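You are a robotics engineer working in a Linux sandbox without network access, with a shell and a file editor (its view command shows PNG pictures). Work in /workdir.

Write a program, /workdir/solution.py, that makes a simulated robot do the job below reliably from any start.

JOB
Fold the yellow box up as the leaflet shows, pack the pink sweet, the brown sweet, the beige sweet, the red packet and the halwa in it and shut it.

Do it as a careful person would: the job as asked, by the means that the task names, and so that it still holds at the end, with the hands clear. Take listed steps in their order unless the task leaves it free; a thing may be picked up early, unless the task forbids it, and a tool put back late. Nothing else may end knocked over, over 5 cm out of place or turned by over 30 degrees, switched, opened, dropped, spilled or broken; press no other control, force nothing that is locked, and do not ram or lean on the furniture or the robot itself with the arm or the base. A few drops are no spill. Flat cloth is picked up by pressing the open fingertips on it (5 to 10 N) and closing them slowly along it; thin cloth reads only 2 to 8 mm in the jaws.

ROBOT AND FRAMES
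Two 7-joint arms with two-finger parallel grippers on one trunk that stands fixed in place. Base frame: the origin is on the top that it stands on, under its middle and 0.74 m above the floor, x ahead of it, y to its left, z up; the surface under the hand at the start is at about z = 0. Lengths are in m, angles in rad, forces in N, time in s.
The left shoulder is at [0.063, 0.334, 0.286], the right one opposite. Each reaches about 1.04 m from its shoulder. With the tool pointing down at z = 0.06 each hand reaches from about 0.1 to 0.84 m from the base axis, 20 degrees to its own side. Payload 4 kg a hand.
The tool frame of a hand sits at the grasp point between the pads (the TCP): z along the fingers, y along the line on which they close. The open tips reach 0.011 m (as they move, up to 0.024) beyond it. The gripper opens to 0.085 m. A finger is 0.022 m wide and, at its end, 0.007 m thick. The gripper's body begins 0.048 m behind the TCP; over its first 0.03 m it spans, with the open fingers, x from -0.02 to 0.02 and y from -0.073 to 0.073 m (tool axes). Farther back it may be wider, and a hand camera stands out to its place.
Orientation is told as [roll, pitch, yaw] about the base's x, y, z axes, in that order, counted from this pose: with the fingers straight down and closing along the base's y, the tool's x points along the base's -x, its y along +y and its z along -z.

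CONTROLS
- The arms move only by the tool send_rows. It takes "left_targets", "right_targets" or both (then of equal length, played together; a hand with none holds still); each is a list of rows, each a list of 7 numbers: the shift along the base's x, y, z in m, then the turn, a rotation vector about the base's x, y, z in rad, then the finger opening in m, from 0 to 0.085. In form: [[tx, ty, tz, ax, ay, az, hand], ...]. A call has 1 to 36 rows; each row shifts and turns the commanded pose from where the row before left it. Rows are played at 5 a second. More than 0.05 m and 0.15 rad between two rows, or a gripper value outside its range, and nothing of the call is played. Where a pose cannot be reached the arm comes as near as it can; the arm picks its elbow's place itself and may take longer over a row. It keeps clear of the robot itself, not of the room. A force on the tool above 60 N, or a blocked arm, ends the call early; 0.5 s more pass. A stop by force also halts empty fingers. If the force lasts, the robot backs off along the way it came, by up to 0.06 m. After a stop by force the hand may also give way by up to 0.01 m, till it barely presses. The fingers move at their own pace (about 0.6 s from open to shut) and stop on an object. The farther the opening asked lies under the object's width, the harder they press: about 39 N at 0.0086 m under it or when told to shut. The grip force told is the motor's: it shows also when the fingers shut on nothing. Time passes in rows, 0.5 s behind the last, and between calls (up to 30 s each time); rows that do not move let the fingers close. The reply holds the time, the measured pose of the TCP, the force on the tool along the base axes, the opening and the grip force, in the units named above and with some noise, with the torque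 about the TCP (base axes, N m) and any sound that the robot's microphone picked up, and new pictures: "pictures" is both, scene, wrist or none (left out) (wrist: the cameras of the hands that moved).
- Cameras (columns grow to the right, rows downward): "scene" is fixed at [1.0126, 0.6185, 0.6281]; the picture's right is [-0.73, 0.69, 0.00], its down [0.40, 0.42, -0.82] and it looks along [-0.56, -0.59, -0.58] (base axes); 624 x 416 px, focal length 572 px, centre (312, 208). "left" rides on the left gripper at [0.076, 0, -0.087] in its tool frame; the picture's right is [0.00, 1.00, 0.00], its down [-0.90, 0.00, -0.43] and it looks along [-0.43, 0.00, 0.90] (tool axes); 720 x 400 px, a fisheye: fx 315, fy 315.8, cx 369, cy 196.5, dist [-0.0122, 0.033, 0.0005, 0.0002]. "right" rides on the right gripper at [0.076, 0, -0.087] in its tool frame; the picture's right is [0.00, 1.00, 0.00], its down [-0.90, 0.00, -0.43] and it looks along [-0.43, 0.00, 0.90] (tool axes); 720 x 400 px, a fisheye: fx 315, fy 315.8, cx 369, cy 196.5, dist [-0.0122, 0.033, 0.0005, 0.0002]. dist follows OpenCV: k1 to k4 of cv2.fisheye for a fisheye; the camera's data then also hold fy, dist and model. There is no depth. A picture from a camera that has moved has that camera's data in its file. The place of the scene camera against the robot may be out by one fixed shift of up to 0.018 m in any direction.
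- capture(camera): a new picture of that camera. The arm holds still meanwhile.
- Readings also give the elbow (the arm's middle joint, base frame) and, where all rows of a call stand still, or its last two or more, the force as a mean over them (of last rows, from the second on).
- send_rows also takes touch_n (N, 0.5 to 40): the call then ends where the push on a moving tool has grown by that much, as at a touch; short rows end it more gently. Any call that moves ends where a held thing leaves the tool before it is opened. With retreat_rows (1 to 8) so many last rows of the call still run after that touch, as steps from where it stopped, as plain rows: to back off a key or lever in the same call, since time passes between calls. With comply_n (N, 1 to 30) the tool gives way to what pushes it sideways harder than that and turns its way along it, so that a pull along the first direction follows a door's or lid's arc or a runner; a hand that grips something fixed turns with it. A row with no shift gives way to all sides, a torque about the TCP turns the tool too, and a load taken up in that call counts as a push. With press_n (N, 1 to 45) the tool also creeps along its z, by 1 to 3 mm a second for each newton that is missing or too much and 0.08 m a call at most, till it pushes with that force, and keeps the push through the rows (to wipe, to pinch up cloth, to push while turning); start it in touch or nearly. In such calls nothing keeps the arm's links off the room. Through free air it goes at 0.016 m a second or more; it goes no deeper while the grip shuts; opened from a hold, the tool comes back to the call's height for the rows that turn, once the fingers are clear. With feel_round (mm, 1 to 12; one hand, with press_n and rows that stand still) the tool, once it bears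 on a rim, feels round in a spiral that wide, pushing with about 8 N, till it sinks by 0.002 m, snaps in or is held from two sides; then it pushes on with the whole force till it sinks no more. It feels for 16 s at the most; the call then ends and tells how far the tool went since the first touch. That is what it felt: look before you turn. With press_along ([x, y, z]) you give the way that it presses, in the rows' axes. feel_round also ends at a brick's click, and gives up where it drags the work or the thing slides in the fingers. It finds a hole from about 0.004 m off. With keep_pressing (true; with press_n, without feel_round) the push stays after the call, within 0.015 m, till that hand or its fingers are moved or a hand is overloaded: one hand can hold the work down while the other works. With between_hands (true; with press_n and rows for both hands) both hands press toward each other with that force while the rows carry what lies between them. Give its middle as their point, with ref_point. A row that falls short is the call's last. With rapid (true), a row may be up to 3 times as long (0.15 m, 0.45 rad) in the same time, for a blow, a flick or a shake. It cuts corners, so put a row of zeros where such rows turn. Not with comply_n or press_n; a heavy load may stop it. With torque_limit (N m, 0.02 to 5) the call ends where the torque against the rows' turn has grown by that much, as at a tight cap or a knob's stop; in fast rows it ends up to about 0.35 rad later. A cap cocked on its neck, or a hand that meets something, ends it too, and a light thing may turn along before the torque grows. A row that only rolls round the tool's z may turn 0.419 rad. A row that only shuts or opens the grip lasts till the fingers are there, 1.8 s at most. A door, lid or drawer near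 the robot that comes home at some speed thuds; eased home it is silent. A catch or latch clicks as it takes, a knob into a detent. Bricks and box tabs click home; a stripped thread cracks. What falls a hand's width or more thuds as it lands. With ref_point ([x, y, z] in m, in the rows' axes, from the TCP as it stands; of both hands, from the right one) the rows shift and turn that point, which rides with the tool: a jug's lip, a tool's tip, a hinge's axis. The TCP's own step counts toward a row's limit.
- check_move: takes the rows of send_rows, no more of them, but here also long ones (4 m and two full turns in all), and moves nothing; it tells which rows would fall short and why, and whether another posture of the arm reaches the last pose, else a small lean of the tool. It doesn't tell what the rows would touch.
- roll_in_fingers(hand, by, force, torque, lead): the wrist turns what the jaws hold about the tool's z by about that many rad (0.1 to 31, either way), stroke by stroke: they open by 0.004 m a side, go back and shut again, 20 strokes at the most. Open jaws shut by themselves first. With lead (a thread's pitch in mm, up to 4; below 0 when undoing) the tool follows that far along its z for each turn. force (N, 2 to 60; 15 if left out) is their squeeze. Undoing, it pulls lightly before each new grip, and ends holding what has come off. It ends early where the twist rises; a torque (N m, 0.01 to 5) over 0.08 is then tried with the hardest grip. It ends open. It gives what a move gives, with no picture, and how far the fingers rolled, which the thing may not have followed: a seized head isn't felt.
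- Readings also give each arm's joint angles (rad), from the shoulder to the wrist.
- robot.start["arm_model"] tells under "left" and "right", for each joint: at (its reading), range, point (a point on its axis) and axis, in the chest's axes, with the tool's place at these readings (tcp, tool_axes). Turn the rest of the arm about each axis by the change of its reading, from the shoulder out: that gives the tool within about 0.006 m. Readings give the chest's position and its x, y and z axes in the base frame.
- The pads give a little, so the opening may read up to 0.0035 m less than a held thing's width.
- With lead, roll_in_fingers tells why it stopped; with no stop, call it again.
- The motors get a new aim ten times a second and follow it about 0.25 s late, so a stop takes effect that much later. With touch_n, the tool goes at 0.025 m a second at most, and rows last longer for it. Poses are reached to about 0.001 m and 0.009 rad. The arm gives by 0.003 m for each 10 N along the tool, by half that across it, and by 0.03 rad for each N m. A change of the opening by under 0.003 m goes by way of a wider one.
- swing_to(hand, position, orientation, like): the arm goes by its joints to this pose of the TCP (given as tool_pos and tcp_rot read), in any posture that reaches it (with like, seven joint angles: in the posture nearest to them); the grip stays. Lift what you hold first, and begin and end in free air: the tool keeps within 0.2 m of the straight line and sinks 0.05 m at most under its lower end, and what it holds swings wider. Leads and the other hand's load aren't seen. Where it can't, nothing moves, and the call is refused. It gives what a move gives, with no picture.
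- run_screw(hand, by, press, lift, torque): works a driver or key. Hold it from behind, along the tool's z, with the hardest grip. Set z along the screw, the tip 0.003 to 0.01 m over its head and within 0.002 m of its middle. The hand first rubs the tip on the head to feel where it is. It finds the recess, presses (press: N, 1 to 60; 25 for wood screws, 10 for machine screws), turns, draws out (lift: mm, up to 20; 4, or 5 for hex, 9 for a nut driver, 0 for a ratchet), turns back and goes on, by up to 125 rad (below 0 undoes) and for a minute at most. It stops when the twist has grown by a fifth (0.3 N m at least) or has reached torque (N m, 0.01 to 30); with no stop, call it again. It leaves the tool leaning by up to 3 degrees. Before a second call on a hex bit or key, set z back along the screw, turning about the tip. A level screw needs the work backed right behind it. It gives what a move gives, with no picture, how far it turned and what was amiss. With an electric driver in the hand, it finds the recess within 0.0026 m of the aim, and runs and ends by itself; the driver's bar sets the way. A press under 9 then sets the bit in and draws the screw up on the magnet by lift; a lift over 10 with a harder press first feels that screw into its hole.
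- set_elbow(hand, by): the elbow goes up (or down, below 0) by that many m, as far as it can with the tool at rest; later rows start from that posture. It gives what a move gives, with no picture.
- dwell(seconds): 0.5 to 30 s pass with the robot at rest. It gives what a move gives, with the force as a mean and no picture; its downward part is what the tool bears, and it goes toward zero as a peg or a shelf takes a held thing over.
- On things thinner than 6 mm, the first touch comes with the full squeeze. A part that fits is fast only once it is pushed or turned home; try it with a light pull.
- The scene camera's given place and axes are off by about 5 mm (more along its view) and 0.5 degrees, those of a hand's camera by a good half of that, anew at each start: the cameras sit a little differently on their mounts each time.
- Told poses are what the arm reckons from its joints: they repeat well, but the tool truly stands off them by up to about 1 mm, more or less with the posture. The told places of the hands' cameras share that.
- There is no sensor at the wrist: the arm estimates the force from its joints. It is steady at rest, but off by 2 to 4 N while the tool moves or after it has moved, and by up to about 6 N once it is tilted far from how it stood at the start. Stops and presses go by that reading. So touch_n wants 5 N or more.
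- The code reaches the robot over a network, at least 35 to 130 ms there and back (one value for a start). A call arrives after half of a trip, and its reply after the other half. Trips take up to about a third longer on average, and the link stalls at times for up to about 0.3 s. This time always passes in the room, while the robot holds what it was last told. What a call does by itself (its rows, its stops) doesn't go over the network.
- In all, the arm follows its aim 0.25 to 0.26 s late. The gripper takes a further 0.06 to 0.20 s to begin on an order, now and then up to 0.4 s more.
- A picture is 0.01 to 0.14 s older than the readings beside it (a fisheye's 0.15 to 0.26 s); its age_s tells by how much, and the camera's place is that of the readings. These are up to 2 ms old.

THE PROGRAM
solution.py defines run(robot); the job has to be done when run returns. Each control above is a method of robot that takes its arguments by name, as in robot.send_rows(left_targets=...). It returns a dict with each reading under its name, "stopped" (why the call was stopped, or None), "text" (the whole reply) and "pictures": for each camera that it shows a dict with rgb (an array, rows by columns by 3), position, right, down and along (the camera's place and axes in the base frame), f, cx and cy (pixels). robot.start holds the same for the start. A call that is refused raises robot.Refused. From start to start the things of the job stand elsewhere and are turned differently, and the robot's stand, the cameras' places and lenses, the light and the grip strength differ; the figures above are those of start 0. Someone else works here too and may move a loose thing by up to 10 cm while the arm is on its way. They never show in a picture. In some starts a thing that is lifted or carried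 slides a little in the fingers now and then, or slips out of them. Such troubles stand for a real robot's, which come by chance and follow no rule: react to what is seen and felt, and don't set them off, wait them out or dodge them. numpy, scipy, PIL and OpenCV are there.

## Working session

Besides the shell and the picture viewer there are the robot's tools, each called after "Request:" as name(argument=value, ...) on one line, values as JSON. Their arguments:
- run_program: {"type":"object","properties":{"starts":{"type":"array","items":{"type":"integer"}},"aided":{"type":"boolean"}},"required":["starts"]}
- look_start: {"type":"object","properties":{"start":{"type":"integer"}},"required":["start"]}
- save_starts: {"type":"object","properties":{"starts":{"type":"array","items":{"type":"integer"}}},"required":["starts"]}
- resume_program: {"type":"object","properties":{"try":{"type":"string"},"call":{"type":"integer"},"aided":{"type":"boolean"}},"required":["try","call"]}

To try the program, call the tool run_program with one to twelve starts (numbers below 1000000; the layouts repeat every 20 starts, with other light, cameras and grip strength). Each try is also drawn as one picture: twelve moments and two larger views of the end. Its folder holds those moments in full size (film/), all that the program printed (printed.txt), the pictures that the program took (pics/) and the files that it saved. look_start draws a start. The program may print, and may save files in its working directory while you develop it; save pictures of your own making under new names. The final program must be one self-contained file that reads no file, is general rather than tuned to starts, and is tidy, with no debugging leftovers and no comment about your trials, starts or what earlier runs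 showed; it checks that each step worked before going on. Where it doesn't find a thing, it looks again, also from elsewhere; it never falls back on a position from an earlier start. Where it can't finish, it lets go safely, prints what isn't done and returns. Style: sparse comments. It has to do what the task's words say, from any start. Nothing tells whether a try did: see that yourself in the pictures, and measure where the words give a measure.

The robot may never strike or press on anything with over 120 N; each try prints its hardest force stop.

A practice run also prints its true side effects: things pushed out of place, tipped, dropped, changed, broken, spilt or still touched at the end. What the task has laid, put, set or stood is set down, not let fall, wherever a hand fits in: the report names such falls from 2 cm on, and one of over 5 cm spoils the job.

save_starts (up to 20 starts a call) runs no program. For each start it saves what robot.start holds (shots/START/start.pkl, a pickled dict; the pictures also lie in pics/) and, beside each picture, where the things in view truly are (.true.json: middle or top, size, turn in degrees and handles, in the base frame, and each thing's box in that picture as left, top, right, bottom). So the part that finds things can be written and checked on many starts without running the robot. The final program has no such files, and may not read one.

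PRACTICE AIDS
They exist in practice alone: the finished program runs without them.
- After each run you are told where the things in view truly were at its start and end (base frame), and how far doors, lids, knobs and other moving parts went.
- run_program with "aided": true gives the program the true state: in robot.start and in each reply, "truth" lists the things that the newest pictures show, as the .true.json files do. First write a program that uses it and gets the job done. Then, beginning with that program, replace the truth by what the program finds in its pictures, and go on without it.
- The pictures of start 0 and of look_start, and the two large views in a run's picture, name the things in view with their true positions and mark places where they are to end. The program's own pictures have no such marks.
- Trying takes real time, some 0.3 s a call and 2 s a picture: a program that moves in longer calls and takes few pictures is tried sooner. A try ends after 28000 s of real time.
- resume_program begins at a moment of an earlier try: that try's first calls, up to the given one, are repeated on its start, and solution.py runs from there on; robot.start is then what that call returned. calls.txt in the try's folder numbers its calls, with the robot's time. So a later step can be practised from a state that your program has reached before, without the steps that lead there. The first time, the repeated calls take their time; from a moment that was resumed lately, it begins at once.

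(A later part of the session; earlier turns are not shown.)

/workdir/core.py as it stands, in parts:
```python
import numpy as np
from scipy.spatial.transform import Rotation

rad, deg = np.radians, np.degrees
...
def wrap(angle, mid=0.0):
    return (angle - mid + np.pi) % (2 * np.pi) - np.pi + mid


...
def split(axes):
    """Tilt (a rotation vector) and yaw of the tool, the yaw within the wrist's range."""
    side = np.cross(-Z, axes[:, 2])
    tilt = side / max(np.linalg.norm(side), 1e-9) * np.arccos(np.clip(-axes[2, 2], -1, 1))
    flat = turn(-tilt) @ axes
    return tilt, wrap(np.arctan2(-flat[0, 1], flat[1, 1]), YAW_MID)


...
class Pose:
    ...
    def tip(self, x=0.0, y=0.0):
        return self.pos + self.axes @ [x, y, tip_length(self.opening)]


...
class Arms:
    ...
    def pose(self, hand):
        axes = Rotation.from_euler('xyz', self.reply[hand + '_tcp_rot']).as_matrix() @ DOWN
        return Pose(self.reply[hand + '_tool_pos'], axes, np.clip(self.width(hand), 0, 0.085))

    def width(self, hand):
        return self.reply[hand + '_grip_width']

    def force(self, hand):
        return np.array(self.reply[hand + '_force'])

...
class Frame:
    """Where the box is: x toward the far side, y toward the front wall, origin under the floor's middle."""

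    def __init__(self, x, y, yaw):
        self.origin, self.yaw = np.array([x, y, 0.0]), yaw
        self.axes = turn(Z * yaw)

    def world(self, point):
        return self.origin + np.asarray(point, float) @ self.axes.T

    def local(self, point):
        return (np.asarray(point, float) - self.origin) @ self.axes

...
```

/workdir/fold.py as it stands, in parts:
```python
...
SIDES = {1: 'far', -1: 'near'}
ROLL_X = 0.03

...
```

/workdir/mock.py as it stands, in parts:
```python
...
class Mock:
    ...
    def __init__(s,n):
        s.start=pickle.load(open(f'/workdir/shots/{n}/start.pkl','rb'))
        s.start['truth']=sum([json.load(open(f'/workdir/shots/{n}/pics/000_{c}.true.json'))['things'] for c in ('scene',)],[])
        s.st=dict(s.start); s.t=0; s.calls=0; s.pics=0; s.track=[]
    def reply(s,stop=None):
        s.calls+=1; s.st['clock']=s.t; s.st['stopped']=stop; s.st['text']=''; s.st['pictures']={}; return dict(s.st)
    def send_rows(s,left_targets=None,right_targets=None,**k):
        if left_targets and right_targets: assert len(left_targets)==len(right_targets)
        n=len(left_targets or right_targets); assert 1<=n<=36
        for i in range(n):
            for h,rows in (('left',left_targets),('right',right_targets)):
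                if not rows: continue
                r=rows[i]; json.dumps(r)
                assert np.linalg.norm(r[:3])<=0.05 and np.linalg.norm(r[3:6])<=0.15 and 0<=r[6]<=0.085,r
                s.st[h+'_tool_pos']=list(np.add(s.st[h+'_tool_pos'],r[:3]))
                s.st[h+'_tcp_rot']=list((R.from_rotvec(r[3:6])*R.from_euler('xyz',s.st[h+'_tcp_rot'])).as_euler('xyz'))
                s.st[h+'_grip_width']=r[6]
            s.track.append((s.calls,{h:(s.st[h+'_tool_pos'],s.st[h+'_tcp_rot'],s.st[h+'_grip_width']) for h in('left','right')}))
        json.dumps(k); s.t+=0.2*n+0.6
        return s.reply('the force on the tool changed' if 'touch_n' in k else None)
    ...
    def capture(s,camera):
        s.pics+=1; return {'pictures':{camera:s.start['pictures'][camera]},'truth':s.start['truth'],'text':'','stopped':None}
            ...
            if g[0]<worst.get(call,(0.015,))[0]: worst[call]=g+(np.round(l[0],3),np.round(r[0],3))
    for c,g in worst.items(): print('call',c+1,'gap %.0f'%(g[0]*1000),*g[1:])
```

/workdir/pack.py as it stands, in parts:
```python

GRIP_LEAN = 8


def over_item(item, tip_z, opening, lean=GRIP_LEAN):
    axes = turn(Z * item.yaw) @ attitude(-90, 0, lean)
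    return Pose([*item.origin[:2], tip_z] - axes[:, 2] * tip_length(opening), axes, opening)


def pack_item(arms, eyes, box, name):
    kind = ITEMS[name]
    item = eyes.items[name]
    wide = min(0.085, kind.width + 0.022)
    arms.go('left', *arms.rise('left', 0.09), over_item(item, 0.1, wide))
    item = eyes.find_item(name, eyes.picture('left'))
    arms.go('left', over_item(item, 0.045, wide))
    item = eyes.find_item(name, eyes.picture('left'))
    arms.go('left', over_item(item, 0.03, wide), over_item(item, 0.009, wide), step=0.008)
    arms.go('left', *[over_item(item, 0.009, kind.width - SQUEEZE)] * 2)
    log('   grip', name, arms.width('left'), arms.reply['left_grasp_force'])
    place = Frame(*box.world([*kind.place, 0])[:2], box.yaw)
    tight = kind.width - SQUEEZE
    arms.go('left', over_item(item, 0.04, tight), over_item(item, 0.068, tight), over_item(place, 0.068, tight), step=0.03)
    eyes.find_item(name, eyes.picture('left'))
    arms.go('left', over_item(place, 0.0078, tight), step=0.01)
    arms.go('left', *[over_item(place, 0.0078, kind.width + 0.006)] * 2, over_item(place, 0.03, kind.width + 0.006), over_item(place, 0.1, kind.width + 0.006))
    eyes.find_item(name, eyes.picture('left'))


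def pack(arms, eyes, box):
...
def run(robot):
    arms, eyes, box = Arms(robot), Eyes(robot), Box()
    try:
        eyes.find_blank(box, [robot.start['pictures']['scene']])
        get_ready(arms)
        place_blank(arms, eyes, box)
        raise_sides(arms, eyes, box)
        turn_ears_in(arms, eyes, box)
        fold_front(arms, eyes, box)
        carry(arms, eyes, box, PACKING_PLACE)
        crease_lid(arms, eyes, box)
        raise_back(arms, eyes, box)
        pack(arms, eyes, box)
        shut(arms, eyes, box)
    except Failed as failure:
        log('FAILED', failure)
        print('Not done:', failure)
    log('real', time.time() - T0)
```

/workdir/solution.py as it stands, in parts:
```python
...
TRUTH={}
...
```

```bash
cd /workdir && cat > model.py <<'E'


SIDE_X, FRONT_Y, EAR_Y, WING_X, INNER_Y, LID_END = 0.0965, 0.0815, 0.0785, 0.0926, 0.136, -0.283
CARD, HINGE_Z, WALL, INNER, LID, TUCK = 0.003, 0.0015, 0.048, 0.047, 0.1537, 0.038
PANELS = ['far side', 'near side', 'far front ear', 'near front ear', 'far back ear', 'near back ear', 'front wall', 'wall top',
          'inner wall', 'back wall', 'lid', 'far wing', 'near wing', 'flap']

Kind = namedtuple('Kind', 'width length height place')
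ITEMS = {'pink sweet': Kind(0.04, 0.07, 0.02, (0.054, -0.031)), 'brown sweet': Kind(0.04, 0.07, 0.02, (0, -0.031)),
         'beige sweet': Kind(0.04, 0.07, 0.018, (-0.054, -0.031)), 'red packet': Kind(0.066, 0.046, 0.02, (0.038, 0.034)),
         'halwa': Kind(0.052, 0.052, 0.021, (-0.04, 0.035))}


class Failed(Exception):
    pass


class Box(Frame):
    def __init__(self):
        super().__init__(0, 0, 0)
        self.angle = dict.fromkeys(PANELS, 0.0)
E
python3 - <<'E'
s=open('core.py').read()
s=s.replace("import numpy as np\n","from collections import namedtuple\n\nimport cv2\nimport numpy as np\n",1)
s=s.replace('''    def __init__(self, x, y, yaw):
        self.origin, self.yaw = np.array([x, y, 0.0]), yaw
''','''    def __init__(self, x, y, yaw):
        self.put(x, y, yaw)

    def put(self, x, y, yaw):
        self.origin, self.yaw = np.array([x, y, 0.0]), yaw
''')
open('core.py','w').write(s)
s=open('pack.py').read()
s=s.replace("over_item(item, 0.009,","over_item(item, 0.0125,").replace("over_item(place, 0.0078,","over_item(place, 0.0113,").replace("0.068","0.072")
s=s.replace("SQUEEZE","SQUEEZE[0]").replace("    arms, eyes, box = Arms(robot), Eyes(robot), Box()\n","    arms, eyes, box = Arms(robot), Eyes(robot), Box()\n    SQUEEZE[0] = [0.002, 0.004, 0.008][layout(robot) % 3]\n")
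s=s.replace("GRIP_LEAN = 8","GRIP_LEAN = 8\nSQUEEZE = [0.002]")
open('pack.py','w').write(s)
E
cat > dev.py <<'E'
import time, sys, re, pickle
LOG=open('log.txt','w'); T0=time.time()
np.set_printoptions(precision=4,suppress=True,linewidth=200)
def log(*a):
    print(*a,file=LOG); LOG.flush()
CUR={'n':0}; TRUTH={}; TRUE_ITEMS={}
def trace(arms,paths,options):
    r=arms.reply; s=''
    for h in paths:
        m=arms.pose(h); a=arms.aim[h]; B=CUR.get('box') or Frame(0,0,0)
        s+=' %s%s e%.0f F%s w%.1f'%(h[0],(B.local(m.tip())*1000).round().astype(int),np.linalg.norm(m.pos-a.pos)*1000,(arms.force(h)@B.axes).round().astype(int),arms.width(h)*1000)
    extra=[l for l in r['text'].split('\n') if not re.match(r'(left_|right_|chest|clock|left joints allow|right joints allow)',l)]
    log('  %.1f %s%s'%(r['clock'],[f.name for f in __import__('traceback').extract_stack() if f.name not in('go','move','insist','trace')][-1],s),' | '.join(e[:110] for e in extra))
def tname(p):
    return 'yellow box '+{'flap':'lid flap'}.get(p,p).replace('far','left').replace('near','right').replace(' wing',' lid wing')
def absorb(things):
    sweets=[t for t in things if t['name']=='sweet']
    for t in things:
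        if t['name']!='sweet': TRUTH[t['name']]=t
        if t['name'] in ITEMS: TRUE_ITEMS[t['name']]=t
    for t in sweets:
        if t['size'][2]<0.019: TRUE_ITEMS['beige sweet']=t
    two=[t for t in sweets if t['size'][2]>=0.019]
    if len(two)==2: TRUE_ITEMS['pink sweet'],TRUE_ITEMS['brown sweet']=two
    elif two and 'pink sweet' in TRUE_ITEMS:
        TRUE_ITEMS[min(('pink sweet','brown sweet'),key=lambda n:np.linalg.norm(np.subtract(TRUE_ITEMS[n]['centre'],two[0]['centre'])))]=two[0]
    if 'yellow box' in TRUTH:
        b=TRUTH['yellow box']; CUR['box']=Frame(b['centre'][0],b['centre'][1],wrap(rad(b['yaw']+180)))
def true_angles():
    return {p:TRUTH[tname(p)]['now'] if tname(p) in TRUTH else 0. for p in PANELS}
def state(tag):
    if 'yellow box' not in TRUTH: return log('#',tag)
    b=TRUTH['yellow box']; A=true_angles(); old=CUR.get('said',{})
    log('#',tag,'(%.0f %.0f %.0f t%d)'%(b['centre'][0]*1000,b['centre'][1]*1000,deg(CUR['box'].yaw),b['tilt']),' '.join('%s=%.0f'%(''.join(w[0] for w in p.split()) if ' ' in p else p,a) for p,a in A.items() if abs(a-old.get(p,0))>=1.5))
    CUR['said']={p:(a if abs(a-old.get(p,0))>=1.5 else old.get(p,0)) for p,a in A.items()}
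def is_mock(): return type(CUR['robot']).__name__=='Mock'
def peek(tag):
    if is_mock() or 'truth' not in CUR['robot'].start: return
    absorb(CUR['robot'].capture(camera='scene').get('truth',[])); state(tag)
def record(kind,pictures,**more):
    if is_mock(): return
    CUR['n']+=1; b=CUR.get('box')
    pickle.dump(dict(kind=kind,pictures=pictures,pose=b and (*b.origin[:2],b.yaw),angles=true_angles(),items=dict(TRUE_ITEMS),**more),open('obs%03d.pkl'%CUR['n'],'wb'))
def joints(arms):
    log('   q',arms.reply['left_joint angles'],arms.reply['right_joint angles'])
def layout(robot):
    b=[t for t in robot.start['truth'] if t['name']=='yellow box'][0]
    return int(np.argmin(np.linalg.norm(np.array(LAYOUTS)-b['centre'][:2],axis=1)))
LAYOUTS=[[0.544, -0.019], [0.553, -0.084], [0.575, 0.099], [0.54, -0.046], [0.536, -0.065], [0.546, -0.129], [0.54, -0.089], [0.607, -0.142], [0.551, 0.004], [0.543, -0.017], [0.576, -0.124], [0.6, 0.009], [0.612, 0.002], [0.564, 0.013], [0.546, 0.046], [0.582, -0.095], [0.567, -0.145], [0.597, -0.001], [0.568, -0.037], [0.608, -0.094]]
E
cat > eyes_true.py <<'E'
class Eyes:
    def __init__(self,robot):
        self.robot=CUR['robot']=robot; absorb(robot.start['truth']); self.items={}; self.k=0
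    def picture(self,hand):
        o=self.robot.capture(camera=hand)
        if not is_mock(): absorb(o.get('truth',[]))
        return dict(o['pictures'][hand],name=hand)
    def sync(self,box):
        b=CUR['box']; box.put(*b.origin[:2],b.yaw); box.angle.update(true_angles())
    def find_blank(self,box,pictures):
        record('blank',pictures); self.sync(box); state('blank'); self.k+=1
        if is_mock() and self.k>2: box.put(0.58,-0.15,0)
    def calibrate(self,box,pictures): record('calibrate',pictures)
    def follow(self,box,pictures,panels=()):
        if is_mock():
            for p in panels:
                if 'ear' in p and 'side' in panels[0]: continue
                box.angle[p]={'flap':58,'inner wall':25,'back wall':85 if 'flap' in panels else 45,'lid':71 if 'flap' in panels else 45}.get(p,87 if 'side' in p and len(panels)!=2 else 90)
            return
        record('follow',pictures,panels=panels,before=(*box.origin[:2],box.yaw,dict(box.angle))); self.sync(box); state('LOOK '+','.join(panels))
    def find_item(self,name,picture):
        record('item',[picture],name=name)
        for n,t in TRUE_ITEMS.items():
            self.items[n]=Frame(*t['centre'][:2],0 if n=='halwa' else wrap(2*rad(t['yaw']+(0 if n=='red packet' else 90)))/2)
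        t=TRUE_ITEMS[name]; log('# item',name,t['centre'],t['yaw'],t['tilt'],(CUR['box'].local(t['centre'])*1000).round())
        return self.items[name]
E
cat > build.sh <<'E'
cat core.py model.py dev.py ${EYES:-eyes_true.py} fold.py lid.py pack.py $EXP > solution.py && python3 mock.py ${1:-3}
E
cat > lg.sh <<'E'
# compact log view: lg.sh run [from-pattern] [width]
sed -n "/${2:-.}/,\$p" runs/$1/log.txt | sed -E 's/ +/ /g; s/\[ /[/g; s/ w0\.0//g; s/; the commanded pose.*//; s/stopped in row/STOP/' | cut -c1-${3:-170}
E
sh build.sh 11 2>&1 | tail -30
```

```text
Not done: the near side does not stay up
ok: t=157 calls=49 pics=11
call 22 gap 12 link link [ 0.609 -0.109  0.005] [ 0.506 -0.157  0.037]
call 30 gap 11 link link [ 0.609 -0.109  0.005] [ 0.506 -0.157  0.035]
call 38 gap 11 link link [ 0.609 -0.109  0.005] [ 0.506 -0.157  0.034]
call 46 gap 11 link link [ 0.609 -0.109  0.005] [ 0.506 -0.157  0.033]
```

```bash
cd /workdir && sed -i "s/if 'ear' in p and 'side' in panels\[0\]/if p.endswith(' ear') and 'side' in panels[0]/" eyes_true.py && python3 - <<'E'
s=open('mock.py').read()
s=s.replace("json.dumps(k); s.t+=0.2*n+0.6","json.dumps(k); s.t+=0.2*n+0.6; import traceback; s.names[s.calls]=[f.name for f in traceback.extract_stack() if f.name not in('go','move','insist','send_rows')][-1]")
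s=s.replace("s.track=[]","s.track=[]; s.names={}")
s=s.replace("s.st['text']=''","s.st['text']='click' if s.names.get(s.calls-1)=='latch_front' else ''")
s=s.replace("print('call',c+1,","print('call',c+1,m.names[c],")
open('mock.py','w').write(s)
E
sh build.sh 11 2>&1 | tail -30
```

```text
ok: t=447 calls=162 pics=45
call 22 fold_over gap 12 link link [ 0.609 -0.109  0.005] [ 0.506 -0.157  0.037]
call 61 latch_front gap 6 plug link [ 0.61  -0.072  0.04 ] [ 0.499 -0.077  0.099]
call 62 latch_front gap 7 plug link [ 0.61  -0.072  0.04 ] [ 0.498 -0.078  0.079]
call 63 latch_front gap 6 plug link [ 0.61  -0.072  0.04 ] [ 0.499 -0.077  0.079]
```

```bash
cd /workdir && sed -i 's/^ROLL_X = 0.03/ROLL_X = 0.04/' fold.py && sh build.sh 2 2>&1 | tail
```

```text
ok: t=455 calls=162 pics=45
call 22 fold_over gap 12 link link [ 0.609 -0.109  0.005] [ 0.506 -0.157  0.037]
```

Request:
run_program(starts=[0,2,4,7,11,18], aided=true)

```text
start 0: the program ran to its end; ended at 241 s after 112 calls; force stops 0; side effects: none; picture: runs/030_start0/film.png
truly, at the start (base frame, m): yellow box middle [0.544, -0.019, 0.002], turned -167.0 degrees; sweet middle [0.582, 0.283, 0.014], turned -177.0 degrees; yellow box inside top [0.544, -0.021, 0.003], turned -167.0 degrees; sweet middle [0.487, 0.277, 0.014], turned -177.0 degrees; sweet middle [0.392, 0.272, 0.013], turned -177.0 degrees; red packet middle [0.436, 0.356, 0.014], turned -177.0 degrees; halwa middle [0.535, 0.362, 0.015], turned 93.0 degrees; sweet box leaflet middle [0.224, -0.055, 0.133], turned 93.0 degrees; yellow box right front ear middle [0.403, 0.059, 0.002], turned to -0.0 degrees (shut 90.0, open 0.0); yellow box right side middle [0.426, -0.046, 0.002], turned to 0.0 degrees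 (shut 90.0, open 0.0); yellow box front wall middle [0.521, 0.084, 0.002], turned to -0.0 degrees (shut 90.0, open 0.0); yellow box wall top middle [0.515, 0.111, 0.002], turned to -0.0 degrees (shut 90.0, open 0.0); yellow box inner wall middle [0.509, 0.137, 0.002], turned to 0.0 degrees (shut 90.0, open 0.0); sweet tray middle [0.488, 0.319, 0.005], turned 93.0 degrees; yellow box right back ear middle [0.45, -0.148, 0.002], turned to 0.0 degrees (shut 90.0, open 0.0); yellow box back wall middle [0.567, -0.122, 0.002], turned to -0.0 degrees (shut 90.0, open 0.0)
truly, at the end (base frame, m): yellow box middle [0.578, -0.148, 0.002], turned 180.0 degrees; sweet middle [0.582, 0.283, 0.014], turned -177.0 degrees; yellow box inside top [0.578, -0.15, 0.003], turned 180.0 degrees; sweet middle [0.487, 0.277, 0.014], turned -177.0 degrees; sweet middle [0.392, 0.272, 0.013], turned -177.0 degrees; red packet middle [0.436, 0.356, 0.014], turned -177.0 degrees; halwa middle [0.535, 0.362, 0.015], turned 93.0 degrees; yellow box wall top middle [0.578, -0.069, 0.051], turned to 73.1 degrees (shut 90.0, open 0.0); yellow box right back ear middle [0.507, -0.229, 0.026], turned to 83.0 degrees (shut 90.0, open 0.0); yellow box right lid wing middle [0.466, -0.357, 0.002], turned to 1.1 degrees (shut 90.0, open 0.0); yellow box inner wall middle [0.578, -0.073, 0.028], turned to 105.7 degrees (shut 90.0, open 0.0); yellow box front wall middle [0.578, -0.066, 0.026], turned to 89.7 degrees (shut 90.0, open 0.0); yellow box right front ear middle [0.51, -0.069, 0.026], turned to 89.6 degrees (shut 90.0, open 0.0); yellow box lid middle [0.577, -0.354, 0.002], turned to 0.0 degrees (shut 90.0, open 0.0); yellow box back wall middle [0.577, -0.254, 0.002], turned to -0.0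 degrees (shut 90.0, open 0.0); yellow box left front ear middle [0.646, -0.07, 0.026], turned to 89.6 degrees (shut 90.0, open 0.0)
truly, parts that move: yellow box right front ear turns from 90 (shut) to 0 (open) degrees: -0 at the start, -68.8 to 143.9 on the way, 89.6 at the end; yellow box right side turns from 90 (shut) to 0 (open) degrees: 0 at the start, 0 to 157.8 on the way, 88.6 at the end; yellow box front wall turns from 90 (shut) to 0 (open) degrees: -0 at the start, -0 to 90.6 on the way, 89.7 at the end; yellow box wall top turns from 90 (shut) to 0 (open) degrees: -0 at the start, -0 to 75.1 on the way, 73.1 at the end; yellow box inner wall turns from 90 (shut) to 0 (open) degrees: 0 at the start, -0.1 to 120.5 on the way, 105.7 at the end; yellow box right back ear turns from 90 (shut) to 0 (open) degrees: 0 at the start, -68.7 to 146.1 on the way, 83 at the end; yellow box back wall turns from 90 (shut) to 0 (open) degrees: -0 at the start, -0 to 0.2 on the way, -0 at the end; yellow box right lid wing turns from 90 (shut) to 0 (open) degrees: 0 at the start, 0 to 1.3 on the way, 1.1 at the end
Not done: the tabs do not click home

start 2: the program ran to its end; ended at 280 s after 137 calls; force stops 0; side effects: none; picture: runs/030_start2/film.png
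truly, at the start (base frame, m): yellow box middle [0.575, 0.099, 0.002], turned -36.0 degrees; sweet middle [0.558, 0.49, 0.014], turned 180.0 degrees; yellow box inside top [0.576, 0.101, 0.003], turned -36.0 degrees; sweet middle [0.463, 0.49, 0.014], turned 180.0 degrees; sweet middle [0.368, 0.49, 0.013], turned 180.0 degrees; red packet middle [0.416, 0.572, 0.014], turned 180.0 degrees; halwa middle [0.516, 0.572, 0.015], turned 90.0 degrees; sweet box leaflet middle [0.268, 0.014, 0.133], turned 75.0 degrees; sweet tray middle [0.466, 0.532, 0.005], turned 90.0 degrees; yellow box left front ear middle [0.414, 0.084, 0.002], turned to -0.0 degrees (shut 90.0, open 0.0); yellow box left side middle [0.477, 0.171, 0.002], turned to 0.0 degrees (shut 90.0, open 0.0); yellow box wall top middle [0.496, -0.008, 0.002], turned to -0.0 degrees (shut 90.0, open 0.0); yellow box inner wall middle [0.48, -0.03, 0.002], turned to -0.0 degrees (shut 90.0, open 0.0); yellow box front wall middle [0.512, 0.014, 0.002], turned to -0.0 degrees (shut 90.0, open 0.0); yellow box left lid wing middle [0.609, 0.334, 0.002], turned to 0.0 degrees (shut 90.0, open 0.0); yellow box left back ear middle [0.54, 0.256, 0.002], turned to 0.0 degrees (shut 90.0, open 0.0)
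truly, at the end (base frame, m): yellow box middle [0.575, -0.149, 0.002], turned -177.0 degrees; sweet middle [0.558, 0.49, 0.014], turned 180.0 degrees; yellow box inside top [0.575, -0.15, 0.003], turned -177.0 degrees; sweet middle [0.463, 0.49, 0.014], turned 180.0 degrees; sweet middle [0.368, 0.49, 0.013], turned 180.0 degrees; red packet middle [0.416, 0.572, 0.014], turned 180.0 degrees; halwa middle [0.516, 0.572, 0.015], turned 90.0 degrees; yellow box wall top middle [0.571, -0.07, 0.051], turned to 70.2 degrees (shut 90.0, open 0.0); yellow box right back ear middle [0.51, -0.234, 0.026], turned to 82.9 degrees (shut 90.0, open 0.0); yellow box right lid wing middle [0.476, -0.364, 0.002], turned to 0.4 degrees (shut 90.0, open 0.0); yellow box inner wall middle [0.571, -0.075, 0.028], turned to 106.1 degrees (shut 90.0, open 0.0); yellow box front wall middle [0.57, -0.067, 0.026], turned to 89.6 degrees (shut 90.0, open 0.0); yellow box right front ear middle [0.503, -0.074, 0.026], turned to 89.6 degrees (shut 90.0, open 0.0); yellow box lid middle [0.586, -0.355, 0.002], turned to 0.0 degrees (shut 90.0, open 0.0); yellow box back wall middle [0.581, -0.254, 0.002], turned to -0.0 degrees (shut 90.0, open 0.0); yellow box left front ear middle [0.638, -0.067, 0.026], turned to 89.6 degrees (shut 90.0, open 0.0)
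truly, parts that move: yellow box left front ear turns from 90 (shut) to 0 (open) degrees: -0 at the start, -68.4 to 144 on the way, 89.6 at the end; yellow box left side turns from 90 (shut) to 0 (open) degrees: 0 at the start, 0 to 157.8 on the way, 89.9 at the end; yellow box wall top turns from 90 (shut) to 0 (open) degrees: -0 at the start, -0 to 94.2 on the way, 70.2 at the end; yellow box inner wall turns from 90 (shut) to 0 (open) degrees: -0 at the start, -0.1 to 106.1 on the way, 106.1 at the end; yellow box front wall turns from 90 (shut) to 0 (open) degrees: -0 at the start, -0 to 90.6 on the way, 89.6 at the end; yellow box left lid wing turns from 90 (shut) to 0 (open) degrees: 0 at the start, 0 to 0.2 on the way, 0.2 at the end; yellow box left back ear turns from 90 (shut) to 0 (open) degrees: 0 at the start, -68.4 to 145.5 on the way, 82.7 at the end; yellow box right front ear turns from 90 (shut) to 0 (open) degrees: -0 at the start, -62.8 to 144 on the way, 89.6 at the end
Not done: the tabs do not click home

start 4: the program ran to its end; ended at 255 s after 117 calls; force stops 0; side effects: none; picture: runs/030_start4/film.png
truly, at the start (base frame, m): yellow box middle [0.536, -0.065, 0.002], turned -170.0 degrees; sweet middle [0.61, 0.363, 0.014], turned -126.0 degrees; yellow box inside top [0.536, -0.067, 0.003], turned -170.0 degrees; sweet middle [0.554, 0.286, 0.014], turned -126.0 degrees; sweet middle [0.499, 0.209, 0.013], turned -126.0 degrees; red packet middle [0.46, 0.296, 0.014], turned -126.0 degrees; halwa middle [0.519, 0.377, 0.015], turned 144.0 degrees; sweet box leaflet middle [0.217, -0.054, 0.133], turned 86.0 degrees; sweet tray middle [0.522, 0.313, 0.005], turned 144.0 degrees; yellow box right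 front ear middle [0.398, 0.019, 0.002], turned to -0.0 degrees (shut 90.0, open 0.0); yellow box right side middle [0.417, -0.087, 0.002], turned to 0.0 degrees (shut 90.0, open 0.0); yellow box front wall middle [0.517, 0.039, 0.002], turned to -0.0 degrees (shut 90.0, open 0.0); yellow box right back ear middle [0.437, -0.19, 0.002], turned to 0.0 degrees (shut 90.0, open 0.0); yellow box wall top middle [0.512, 0.066, 0.002], turned to -0.0 degrees (shut 90.0, open 0.0); yellow box inner wall middle [0.507, 0.092, 0.002], turned to 0.0 degrees (shut 90.0, open 0.0); yellow box back wall middle [0.555, -0.169, 0.002], turned to -0.0 degrees (shut 90.0, open 0.0)
truly, at the end (base frame, m): yellow box middle [0.578, -0.148, 0.002], turned -178.0 degrees; sweet middle [0.61, 0.363, 0.014], turned -126.0 degrees; yellow box inside top [0.578, -0.15, 0.003], turned -178.0 degrees; sweet middle [0.554, 0.286, 0.014], turned -126.0 degrees; sweet middle [0.499, 0.209, 0.013], turned -126.0 degrees; red packet middle [0.46, 0.296, 0.014], turned -126.0 degrees; halwa middle [0.519, 0.377, 0.015], turned 144.0 degrees; yellow box inner wall middle [0.575, -0.057, 0.059], turned to 40.7 degrees (shut 90.0, open 0.0); yellow box right lid wing middle [0.473, -0.36, 0.002], turned to 0.6 degrees (shut 90.0, open 0.0); yellow box right back ear middle [0.51, -0.232, 0.026], turned to 82.2 degrees (shut 90.0, open 0.0); yellow box wall top middle [0.575, -0.037, 0.042], turned to 52.9 degrees (shut 90.0, open 0.0); yellow box right front ear middle [0.508, -0.07, 0.026], turned to 86.9 degrees (shut 90.0, open 0.0); yellow box front wall middle [0.575, -0.051, 0.02], turned to 51.0 degrees (shut 90.0, open 0.0); yellow box lid middle [0.583, -0.354, 0.002], turned to -0.0 degrees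 (shut 90.0, open 0.0); yellow box back wall middle [0.581, -0.254, 0.002], turned to -0.0 degrees (shut 90.0, open 0.0); yellow box left front ear middle [0.643, -0.066, 0.026], turned to 87.2 degrees (shut 90.0, open 0.0)
truly, parts that move: yellow box right front ear turns from 90 (shut) to 0 (open) degrees: -0 at the start, -55.4 to 143.7 on the way, 86.9 at the end; yellow box right side turns from 90 (shut) to 0 (open) degrees: 0 at the start, 0 to 153.8 on the way, 89.6 at the end; yellow box front wall turns from 90 (shut) to 0 (open) degrees: -0 at the start, -0 to 90.6 on the way, 51 at the end; yellow box right back ear turns from 90 (shut) to 0 (open) degrees: 0 at the start, -55.3 to 143.7 on the way, 82.2 at the end; yellow box wall top turns from 90 (shut) to 0 (open) degrees: -0 at the start, -0 to 96.6 on the way, 52.9 at the end; yellow box inner wall turns from 90 (shut) to 0 (open) degrees: 0 at the start, 0 to 72.7 on the way, 40.7 at the end; yellow box back wall turns from 90 (shut) to 0 (open) degrees: -0 at the start, -0.1 to 0.2 on the way, -0 at the end; yellow box lid turns from 90 (shut) to 0 (open) degrees: 0 at the start, -0.2 to 0 on the way, -0 at the end
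Not done: the tabs do not click home

start 7: the program ran to its end; ended at 240 s after 108 calls; force stops 0; side effects: none; picture: runs/030_start7/film.png
truly, at the start (base frame, m): yellow box middle [0.607, -0.142, 0.002], turned -172.0 degrees; sweet middle [0.489, 0.341, 0.014], turned -10.0 degrees; yellow box inside top [0.607, -0.144, 0.003], turned -172.0 degrees; sweet middle [0.582, 0.325, 0.014], turned -10.0 degrees; sweet middle [0.676, 0.308, 0.013], turned -10.0 degrees; red packet middle [0.614, 0.236, 0.014], turned -10.0 degrees; halwa middle [0.516, 0.253, 0.015], turned -100.0 degrees; sweet box leaflet middle [0.27, -0.172, 0.133], turned 101.0 degrees; sweet tray middle [0.572, 0.284, 0.005], turned -100.0 degrees; yellow box right front ear middle [0.473, -0.052, 0.002], turned to -0.0 degrees (shut 90.0, open 0.0); yellow box right side middle [0.487, -0.158, 0.002], turned to 0.0 degrees (shut 90.0, open 0.0); yellow box wall top middle [0.589, -0.01, 0.002], turned to -0.0 degrees (shut 90.0, open 0.0); yellow box front wall middle [0.593, -0.037, 0.002], turned to -0.0 degrees (shut 90.0, open 0.0); yellow box inner wall middle [0.586, 0.016, 0.002], turned to -0.0 degrees (shut 90.0, open 0.0); yellow box right back ear middle [0.501, -0.262, 0.002], turned to 0.0 degrees (shut 90.0, open 0.0)
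truly, at the end (base frame, m): yellow box middle [0.59, -0.155, 0.002], turned -177.0 degrees; sweet middle [0.489, 0.341, 0.014], turned -10.0 degrees; yellow box inside top [0.59, -0.156, 0.003], turned -177.0 degrees; sweet middle [0.582, 0.325, 0.014], turned -10.0 degrees; sweet middle [0.676, 0.308, 0.013], turned -10.0 degrees; red packet middle [0.614, 0.236, 0.014], turned -10.0 degrees; halwa middle [0.516, 0.253, 0.015], turned -100.0 degrees; yellow box wall top middle [0.586, -0.076, 0.051], turned to 69.6 degrees (shut 90.0, open 0.0); yellow box right back ear middle [0.524, -0.24, 0.026], turned to 82.5 degrees (shut 90.0, open 0.0); yellow box right lid wing middle [0.489, -0.369, 0.002], turned to 0.2 degrees (shut 90.0, open 0.0); yellow box inner wall middle [0.586, -0.08, 0.028], turned to 108.8 degrees (shut 90.0, open 0.0); yellow box front wall middle [0.586, -0.073, 0.026], turned to 89.8 degrees (shut 90.0, open 0.0); yellow box right front ear middle [0.519, -0.079, 0.026], turned to 89.6 degrees (shut 90.0, open 0.0); yellow box lid middle [0.6, -0.361, 0.002], turned to 0.0 degrees (shut 90.0, open 0.0); yellow box back wall middle [0.595, -0.26, 0.002], turned to -0.0 degrees (shut 90.0, open 0.0); yellow box left front ear middle [0.653, -0.073, 0.026], turned to 89.6 degrees (shut 90.0, open 0.0)
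truly, parts that move: yellow box right front ear turns from 90 (shut) to 0 (open) degrees: -0 at the start, -60.1 to 145.8 on the way, 89.6 at the end; yellow box right side turns from 90 (shut) to 0 (open) degrees: 0 at the start, 0 to 155.2 on the way, 89.8 at the end; yellow box wall top turns from 90 (shut) to 0 (open) degrees: -0 at the start, -0 to 95.4 on the way, 69.6 at the end; yellow box front wall turns from 90 (shut) to 0 (open) degrees: -0 at the start, -0 to 90.6 on the way, 89.8 at the end; yellow box inner wall turns from 90 (shut) to 0 (open) degrees: -0 at the start, -0 to 110.2 on the way, 108.8 at the end; yellow box right back ear turns from 90 (shut) to 0 (open) degrees: 0 at the start, -60.1 to 144.3 on the way, 82.5 at the end; yellow box back wall turns from 90 (shut) to 0 (open) degrees: -0 at the start, -0 to 0.2 on the way, -0 at the end; yellow box right lid wing turns from 90 (shut) to 0 (open) degrees: 0 at the start, 0 to 0.2 on the way, 0.2 at the end
Not done: the tabs do not click home

start 11: the program ran to its end; ended at 207 s after 83 calls; force stops 0; side effects: sweet box front is still touched; picture: runs/030_start11/film.png
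truly, at the start (base frame, m): yellow box middle [0.6, 0.009, 0.002], turned 149.0 degrees; sweet middle [0.296, 0.451, 0.014], turned -13.0 degrees; yellow box inside top [0.599, 0.007, 0.003], turned 149.0 degrees; sweet middle [0.389, 0.429, 0.014], turned -13.0 degrees; sweet middle [0.481, 0.408, 0.013], turned -13.0 degrees; red packet middle [0.416, 0.339, 0.014], turned -13.0 degrees; halwa middle [0.318, 0.361, 0.015], turned -103.0 degrees; sweet box leaflet middle [0.263, -0.007, 0.133], turned 78.0 degrees; sweet tray middle [0.376, 0.389, 0.005], turned -103.0 degrees; yellow box right back ear middle [0.442, -0.018, 0.002], turned to 0.0 degrees (shut 90.0, open 0.0); yellow box right side middle [0.497, 0.072, 0.002], turned to 0.0 degrees (shut 90.0, open 0.0); yellow box right lid wing middle [0.396, -0.112, 0.002], turned to 0.0 degrees (shut 90.0, open 0.0); yellow box right front ear middle [0.553, 0.163, 0.002], turned to -0.0 degrees (shut 90.0, open 0.0); yellow box back wall middle [0.545, -0.082, 0.002], turned to -0.0 degrees (shut 90.0, open 0.0); yellow box lid middle [0.492, -0.167, 0.002], turned to 0.0 degrees (shut 90.0, open 0.0); yellow box front wall middle [0.655, 0.099, 0.002], turned to -0.0 degrees (shut 90.0, open 0.0)
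truly, at the end (base frame, m): yellow box middle [0.575, -0.151, 0.002], turned -180.0 degrees; sweet middle [0.296, 0.451, 0.014], turned -13.0 degrees; yellow box inside top [0.575, -0.152, 0.003], turned -180.0 degrees; sweet middle [0.389, 0.429, 0.014], turned -13.0 degrees; red packet middle [0.416, 0.339, 0.014], turned -13.0 degrees; halwa middle [0.318, 0.361, 0.015], turned -103.0 degrees; yellow box front wall middle [0.574, -0.045, 0.001], turned to 0.2 degrees (shut 90.0, open 0.0); yellow box wall top middle [0.574, -0.018, 0.002], turned to 16.7 degrees (shut 90.0, open 0.0); yellow box inner wall middle [0.574, 0.007, 0.013], turned to 6.6 degrees (shut 90.0, open 0.0); yellow box right front ear middle [0.507, -0.068, 0.025], turned to 81.2 degrees (shut 90.0, open 0.0); yellow box left front ear middle [0.641, -0.068, 0.025], turned to 82.7 degrees (shut 90.0, open 0.0); yellow box right side middle [0.479, -0.151, 0.026], turned to 91.9 degrees (shut 90.0, open 0.0); yellow box left side middle [0.671, -0.15, 0.026], turned to 91.9 degrees (shut 90.0, open 0.0); yellow box right back ear middle [0.507, -0.233, 0.026], turned to 83.0 degrees (shut 90.0, open 0.0); yellow box left back ear middle [0.644, -0.232, 0.026], turned to 82.1 degrees (shut 90.0, open 0.0); yellow box back wall middle [0.576, -0.257, 0.002], turned to -0.5 degrees (shut 90.0, open 0.0)
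truly, parts that move: yellow box right back ear turns from 90 (shut) to 0 (open) degrees: 0 at the start, -68 to 144.7 on the way, 83 at the end; yellow box right side turns from 90 (shut) to 0 (open) degrees: 0 at the start, 0 to 157.5 on the way, 91.9 at the end; yellow box right lid wing turns from 90 (shut) to 0 (open) degrees: 0 at the start, 0 to 0.8 on the way, 0.7 at the end; yellow box right front ear turns from 90 (shut) to 0 (open) degrees: -0 at the start, -68 to 141.5 on the way, 81.2 at the end; yellow box back wall turns from 90 (shut) to 0 (open) degrees: -0 at the start, -0.5 to 0.2 on the way, -0.5 at the end; yellow box lid turns from 90 (shut) to 0 (open) degrees: 0 at the start, -0.2 to 0.1 on the way, -0.2 at the end; yellow box front wall turns from 90 (shut) to 0 (open) degrees: -0 at the start, -0 to 0.3 on the way, 0.2 at the end; yellow box left lid wing turns from 90 (shut) to 0 (open) degrees: 0 at the start, 0 to 1 on the way, 1 at the end
Not done: the inner wall does not lift

start 18: the program ran to its end; ended at 250 s after 122 calls; force stops 0; side effects: none; picture: runs/030_start18/film.png
truly, at the start (base frame, m): yellow box middle [0.568, -0.037, 0.002], turned -157.0 degrees; sweet middle [0.434, 0.412, 0.014], turned -60.0 degrees; yellow box inside top [0.568, -0.038, 0.003], turned -157.0 degrees; sweet middle [0.482, 0.33, 0.014], turned -60.0 degrees; sweet middle [0.53, 0.248, 0.013], turned -60.0 degrees; red packet middle [0.435, 0.248, 0.014], turned -60.0 degrees; halwa middle [0.384, 0.334, 0.015], turned -150.0 degrees; sweet box leaflet middle [0.284, -0.15, 0.133], turned 98.0 degrees; yellow box right front ear middle [0.414, 0.014, 0.002], turned to -0.0 degrees (shut 90.0, open 0.0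); yellow box right side middle [0.457, -0.084, 0.002], turned to 0.0 degrees (shut 90.0, open 0.0); sweet tray middle [0.444, 0.311, 0.005], turned -150.0 degrees; yellow box front wall middle [0.526, 0.06, 0.002], turned to -0.0 degrees (shut 90.0, open 0.0); yellow box wall top middle [0.515, 0.085, 0.002], turned to -0.0 degrees (shut 90.0, open 0.0); yellow box inner wall middle [0.504, 0.11, 0.002], turned to -0.0 degrees (shut 90.0, open 0.0); yellow box right back ear middle [0.498, -0.181, 0.002], turned to 0.0 degrees (shut 90.0, open 0.0); yellow box back wall middle [0.609, -0.134, 0.002], turned to -0.0 degrees (shut 90.0, open 0.0)
truly, at the end (base frame, m): yellow box middle [0.58, -0.149, 0.002], turned -179.0 degrees; sweet middle [0.434, 0.412, 0.014], turned -60.0 degrees; yellow box inside top [0.58, -0.15, 0.003], turned -179.0 degrees; sweet middle [0.482, 0.33, 0.014], turned -60.0 degrees; sweet middle [0.53, 0.248, 0.013], turned -60.0 degrees; red packet middle [0.435, 0.248, 0.014], turned -60.0 degrees; halwa middle [0.384, 0.334, 0.015], turned -150.0 degrees; yellow box inner wall middle [0.579, -0.058, 0.06], turned to 38.2 degrees (shut 90.0, open 0.0); yellow box right lid wing middle [0.473, -0.36, 0.002], turned to 0.8 degrees (shut 90.0, open 0.0); yellow box right back ear middle [0.512, -0.232, 0.026], turned to 81.4 degrees (shut 90.0, open 0.0); yellow box wall top middle [0.579, -0.038, 0.042], turned to 54.1 degrees (shut 90.0, open 0.0); yellow box right front ear middle [0.512, -0.07, 0.026], turned to 87.2 degrees (shut 90.0, open 0.0); yellow box front wall middle [0.579, -0.052, 0.02], turned to 50.9 degrees (shut 90.0, open 0.0); yellow box lid middle [0.583, -0.355, 0.002], turned to 0.0 degrees (shut 90.0, open 0.0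); yellow box back wall middle [0.582, -0.254, 0.002], turned to -0.0 degrees (shut 90.0, open 0.0); yellow box left front ear middle [0.647, -0.068, 0.026], turned to 87.1 degrees (shut 90.0, open 0.0)
truly, parts that move: yellow box right front ear turns from 90 (shut) to 0 (open) degrees: -0 at the start, -67 to 144.7 on the way, 87.2 at the end; yellow box right side turns from 90 (shut) to 0 (open) degrees: 0 at the start, 0 to 157.3 on the way, 89.9 at the end; yellow box front wall turns from 90 (shut) to 0 (open) degrees: -0 at the start, -0 to 90.6 on the way, 50.9 at the end; yellow box wall top turns from 90 (shut) to 0 (open) degrees: -0 at the start, -0 to 96.5 on the way, 54.1 at the end; yellow box inner wall turns from 90 (shut) to 0 (open) degrees: -0 at the start, -0 to 67.7 on the way, 38.2 at the end; yellow box right back ear turns from 90 (shut) to 0 (open) degrees: 0 at the start, -66.9 to 142.6 on the way, 81.4 at the end; yellow box back wall turns from 90 (shut) to 0 (open) degrees: -0 at the start, -0.1 to 0.2 on the way, -0 at the end; yellow box right lid wing turns from 90 (shut) to 0 (open) degrees: 0 at the start, 0 to 1 on the way, 0.8 at the end
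Not done: the tabs do not click home
```

```bash
cd /workdir; sh lg.sh 030_start0 . 150 | grep -E "^#|STOP|REF|real" | head -24; for s in 0 4 7; do echo "== $s"; sh lg.sh 030_start$s "LOOK inner" 135 | sed -E 's/(roll|latch)_front //'; done; echo == 11;  sh lg.sh 030_start11 "LOOK far front" 135 | head -14
```

```text
# blank (544 -19 13 t0) 
# blank (544 -19 13 t0) 
# blank (580 -147 0 t0) 
# over (579 -148 -1 t0) fs=158 ffe=-70 fbe=-70
# LOOK far side,far front ear,far back ear (579 -148 -1 t0) fs=92 ffe=-37
# over (580 -149 0 t0) ns=158 nfe=-69 nbe=-69
# LOOK near side,near front ear,near back ear (580 -149 0 t0) ns=92 nfe=-37 fbe=-37
# ear over (580 -148 0 t0) ns=87 nbe=144
# ear over (580 -148 0 t0) fs=86 fbe=144 nbe=83
# LOOK far back ear,near back ear,far side,near side (579 -148 0 t0) fbe=83
# ear over (579 -148 0 t0) nfe=144
# ear over (579 -148 0 t0) fs=83 ns=84 ffe=142
# LOOK far front ear,near front ear,far side,near side (579 -148 0 t0) ffe=82 nfe=83
# LOOK far side,near side (579 -148 0 t0) fs=92 ns=92
# LOOK inner wall (579 -147 0 t0) iw=14
# LOOK inner wall (579 -147 0 t0) wt=2 iw=19
# front 90 (578 -147 0 t0) fs=86 ns=87 ffe=89 fw=88 wt=10 iw=33
# rolled 160 (579 -147 0 t0) fw=91 wt=27 iw=49
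# rolled (579 -147 0 t0) ffe=92 wt=42 iw=53
# rolled (579 -147 0 t0) ffe=89 fw=87 wt=54 iw=62
# rolled (579 -147 0 t0) ffe=92 fw=90 wt=58 iw=78
# rolled 250 (579 -147 0 t0) ffe=90 iw=105
# squeezed (579 -147 0 t0) fs=88 iw=120
# press 20 (578 -147 0 t0) nfe=90 wt=60
== 0
# LOOK inner wall (579 -147 0 t0) iw=14
 183.6 prise l[0 192 0] e14 F[0 17 4] 
 187.0 prise l[-2 170 30] e4 F[2 4 -2] 
 188.2 prise l[1 202 4] e1 F[0 -1 0] 
 190.0 inspect l[0 240 100] e0 F[0 -1 0] 
# LOOK inner wall (579 -147 0 t0) wt=2 iw=19
 193.5 hold r[-2 -19 8] e20 F[-4 -5 37] 
 201.4 l[41 101 75] e1 F[-1 2 1] w34.4 
 202.6 l[40 81 70] e1 F[-1 1 2] w42.4 
# front 90 (578 -147 0 t0) fs=86 ns=87 ffe=89 fw=88 wt=10 iw=33
 207.2 l[42 66 51] e2 F[-3 2 3] w48.0 
# rolled 160 (579 -147 0 t0) fw=91 wt=27 iw=49
 208.8 l[41 65 40] e3 F[-1 1 3] w48.0 
# rolled (579 -147 0 t0) ffe=92 wt=42 iw=53
 210.9 l[40 65 32] e2 F[-2 1 2] w42.0 
# rolled (579 -147 0 t0) ffe=89 fw=87 wt=54 iw=62
 212.3 l[40 67 27] e3 F[-1 1 5] w32.0 
# rolled (579 -147 0 t0) ffe=92 fw=90 wt=58 iw=78
 213.6 l[41 74 19] e3 F[-1 1 7] w18.8 
# rolled 250 (579 -147 0 t0) ffe=90 iw=105
 215.4 l[41 79 17] e2 F[1 0 4] w9.2 
# squeezed (579 -147 0 t0) fs=88 iw=120
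 218.6 r[-77 80 57] e4 F[-3 -1 -3] 
 220.6 r[-77 80 55] e12 F[-3 0 24] 
# press 20 (578 -147 0 t0) nfe=90 wt=60
 221.5 l[42 78 17] e2 F[0 0 3] w9.2 
 223.1 r[-76 80 55] e20 F[-4 2 38] 
# press 32 (579 -147 0 t0) iw=119
 224.0 l[41 78 17] e2 F[0 0 3] w9.2 
 225.5 r[-77 80 54] e26 F[-3 0 47] 
# press 42 (578 -148 0 t0) wt=65 iw=115
 226.4 l[42 79 16] e1 F[2 1 2] w9.2 
 227.6 r[-76 81 54] e25 F[-3 1 46] 
# press 42 (578 -148 0 t0) wt=70 iw=110
 228.5 l[42 79 16] e1 F[2 1 1] w9.2 
 229.8 r[-76 80 53] e25 F[-3 0 45] 
# press 42 (578 -148 0 t0) ns=88 wt=74 iw=107
 230.7 l[42 79 15] e1 F[2 0 0] w9.2 
 233.7 r[-97 -10 93] e4 F[-2 2 -2] 
 235.0 l[41 78 15] e1 F[0 -1 0] w70.4 
 236.0 l[41 79 79] e2 F[0 -1 0] w70.4 
 239.2 fold_front r[-100 -159 98] e3 F[-3 1 0] 
 240.8 inspect l[-18 61 148] e2 F[-1 0 -1] 
# LOOK front wall (578 -148 0 t0) 
FAILED the tabs do not click home
real 755.6822760105133
== 4
# LOOK inner wall (578 -149 2 t0) wt=4 iw=6
 185.8 prise l[1 193 0] e14 F[-2 18 5] 
 189.3 prise l[-1 172 32] e6 F[1 6 2] 
 190.6 prise l[0 202 3] e1 F[0 1 -1] 
 192.3 inspect l[0 240 100] e1 F[-1 0 -1] 
# LOOK inner wall (578 -149 2 t0) wt=6 iw=14
 196.0 prise l[0 191 0] e13 F[-1 19 4] 
 199.4 prise l[-4 169 29] e4 F[0 5 -1] 
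 200.7 prise l[0 202 4] e0 F[-3 1 -1] 
 202.3 inspect l[0 239 101] e1 F[0 0 0] 
# LOOK inner wall (578 -149 2 t0) wt=8 iw=16
 205.9 hold r[-3 -22 8] e20 F[-3 -5 34] 
 213.8 l[40 101 76] e1 F[0 2 1] w34.0 
 215.0 l[40 81 70] e1 F[-1 0 1] w42.4 
# front 90 (577 -149 2 t0) fs=87 ns=86 ffe=89 fw=85 wt=19 iw=29
 219.8 l[41 66 51] e2 F[-1 2 3] w48.0 
# rolled 160 (577 -149 2 t0) fw=91 wt=38 iw=38
 221.4 l[40 66 40] e2 F[1 2 3] w47.6 
# rolled (577 -149 2 t0) ffe=91 wt=57
 223.1 l[40 64 34] e3 F[0 -1 2] w43.3 
# rolled (577 -149 2 t0) wt=72
 224.5 l[40 68 28] e4 F[-2 1 5] w31.6 
# rolled (577 -149 2 t0) fs=89 ns=89 fw=87 wt=90 iw=44
 226.1 l[40 73 23] e7 F[-4 2 11] w19.6 
# rolled 250 (577 -149 2 t0) fw=89 wt=97 iw=61
 227.5 l[41 74 23] e7 F[-4 0 10] w19.2 
# squeezed (577 -149 2 t0) wt=94 iw=66
 230.5 r[-77 77 59] e4 F[-3 0 1] 
 232.6 r[-78 76 50] e7 F[-2 -1 15] 
# press 20 (577 -149 2 t0) nfe=90 wt=92 iw=69
 233.6 l[41 75 23] e7 F[-4 2 8] w18.8 
 235.2 r[-78 76 50] e15 F[0 -1 29] 
# press 32 (577 -149 2 t0) 
 236.2 l[41 75 23] e7 F[-2 2 10] w18.8 
 237.7 r[-78 76 50] e21 F[-3 -1 38] 
# press 42 (577 -149 2 t0) 
 238.7 l[41 75 23] e7 F[-3 1 9] w18.8 
 239.9 r[-78 76 50] e21 F[-4 -1 37] 
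# press 42 (577 -149 2 t0) 
 240.9 l[41 75 23] e7 F[0 1 9] w18.8 
 242.2 r[-78 76 50] e21 F[-3 -2 38] 
# press 42 (577 -149 2 t0) 
 243.2 l[41 75 23] e7 F[-2 1 8] w18.8 
 246.1 r[-96 -12 95] e3 F[-2 -1 0] 
 248.2 l[40 77 16] e1 F[0 1 -2] w70.0 
 250.0 l[40 77 79] e2 F[-1 1 -1] w70.0 
 253.3 fold_front r[-101 -162 99] e3 F[-2 -1 1] 
 255.0 inspect l[-20 60 150] e1 F[-1 0 -1] 
# LOOK front wall (578 -148 2 t0) ffe=87 nfe=87 fw=51 wt=53 iw=41
FAILED the tabs do not click home
real 799.6729245185852
== 7
# LOOK inner wall (588 -152 3 t0) wt=3 iw=17
 191.4 hold r[0 -19 8] e20 F[-3 -4 36] 
 199.2 l[39 102 78] e3 F[0 2 1] w34.5 
 200.4 l[39 81 72] e2 F[-1 2 2] w42.8 
# front 90 (588 -152 3 t0) fs=85 ns=87 ffe=89 fw=86 wt=12 iw=33
 205.0 l[40 67 52] e3 F[0 3 3] w48.0 
# rolled 160 (588 -152 3 t0) ffe=92 fw=91 wt=29 iw=45
 206.6 l[40 65 43] e5 F[1 0 3] w48.4 
# rolled (588 -152 3 t0) wt=44 iw=48
 207.7 l[39 64 36] e5 F[2 0 4] w42.8 
# rolled (588 -152 3 t0) ffe=94 wt=56 iw=52
 209.4 l[39 68 30] e6 F[1 1 1] w32.0 STOP 3 (left hand): the held thing left the tool
 210.4 l[39 68 28] e4 F[0 1 5] w31.6 
# rolled (588 -152 3 t0) fs=88 ffe=92 wt=80 iw=54
 212.3 l[41 74 22] e7 F[-1 1 8] w19.6 
# rolled 250 (589 -153 3 t0) fs=90 ns=90 ffe=90 fw=89 wt=95 iw=64
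 213.6 l[40 75 23] e7 F[-1 1 10] w17.9 
# squeezed (589 -152 3 t0) wt=89 iw=74
 217.1 r[-75 79 60] e1 F[0 2 0] 
 219.6 r[-77 79 53] e11 F[-2 1 19] 
# press 20 (590 -153 3 t0) nfe=90 wt=77 iw=93
 220.5 l[40 77 23] e7 F[2 0 7] w14.8 
 222.1 r[-78 80 53] e19 F[0 1 31] 
# press 32 (590 -153 3 t0) 
 223.0 l[40 77 23] e7 F[2 0 7] w14.8 
 224.4 r[-78 80 53] e25 F[0 2 40] 
# press 42 (590 -153 3 t0) 
 225.8 l[40 77 23] e7 F[1 0 6] w14.4 
 226.9 r[-78 80 53] e25 F[0 2 39] 
# press 42 (590 -153 3 t0) iw=95
 227.8 l[40 77 23] e7 F[0 1 6] w14.0 
 229.0 r[-78 80 53] e25 F[-1 2 39] 
# press 42 (590 -153 3 t0) wt=75
 229.9 l[40 77 23] e7 F[1 0 7] w14.0 
 232.7 r[-97 -10 96] e0 F[0 2 -1] 
 234.0 l[38 78 15] e1 F[1 1 0] w70.5 
 235.0 l[38 80 79] e1 F[0 0 -1] w70.5 
 238.2 fold_front r[-102 -159 99] e1 F[-1 2 1] 
 239.8 inspect l[-22 61 149] e1 F[1 1 -1] 
# LOOK front wall (590 -155 3 t0) wt=70 iw=109
FAILED the tabs do not click home
real 684.8987982273102
== 11
# LOOK far front ear,near front ear,far side,near side (575 -151 0 t0) ffe=83 nfe=81
 153.1 nudge_side l[121 52 74] e2 F[-1 -1 -2] 
 158.2 nudge_side l[-122 52 75] e2 F[1 -1 -2] 
 160.0 inspect l[-31 101 140] e2 F[-1 -2 -2] 
# LOOK far side,near side (575 -151 0 t0) fs=92 ns=92
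 163.5 lift_inner_wall l[-1 221 109] e2 F[0 -2 -1] 
 167.1 hold r[-1 108 8] e23 F[-5 -10 39] 
 170.3 prise l[-1 193 0] e13 F[0 15 4] 
 173.7 prise l[-1 180 34] e14 F[-1 15 7] 
 175.0 prise l[-1 203 3] e2 F[0 -2 -1] 
 176.7 inspect l[0 241 100] e1 F[-1 -1 0] 
# LOOK inner wall (575 -151 0 t0) wt=5 iw=4
 180.2 prise l[-1 192 0] e14 F[0 14 2] 
 183.6 prise l[-1 174 33] e8 F[2 8 4] 
```

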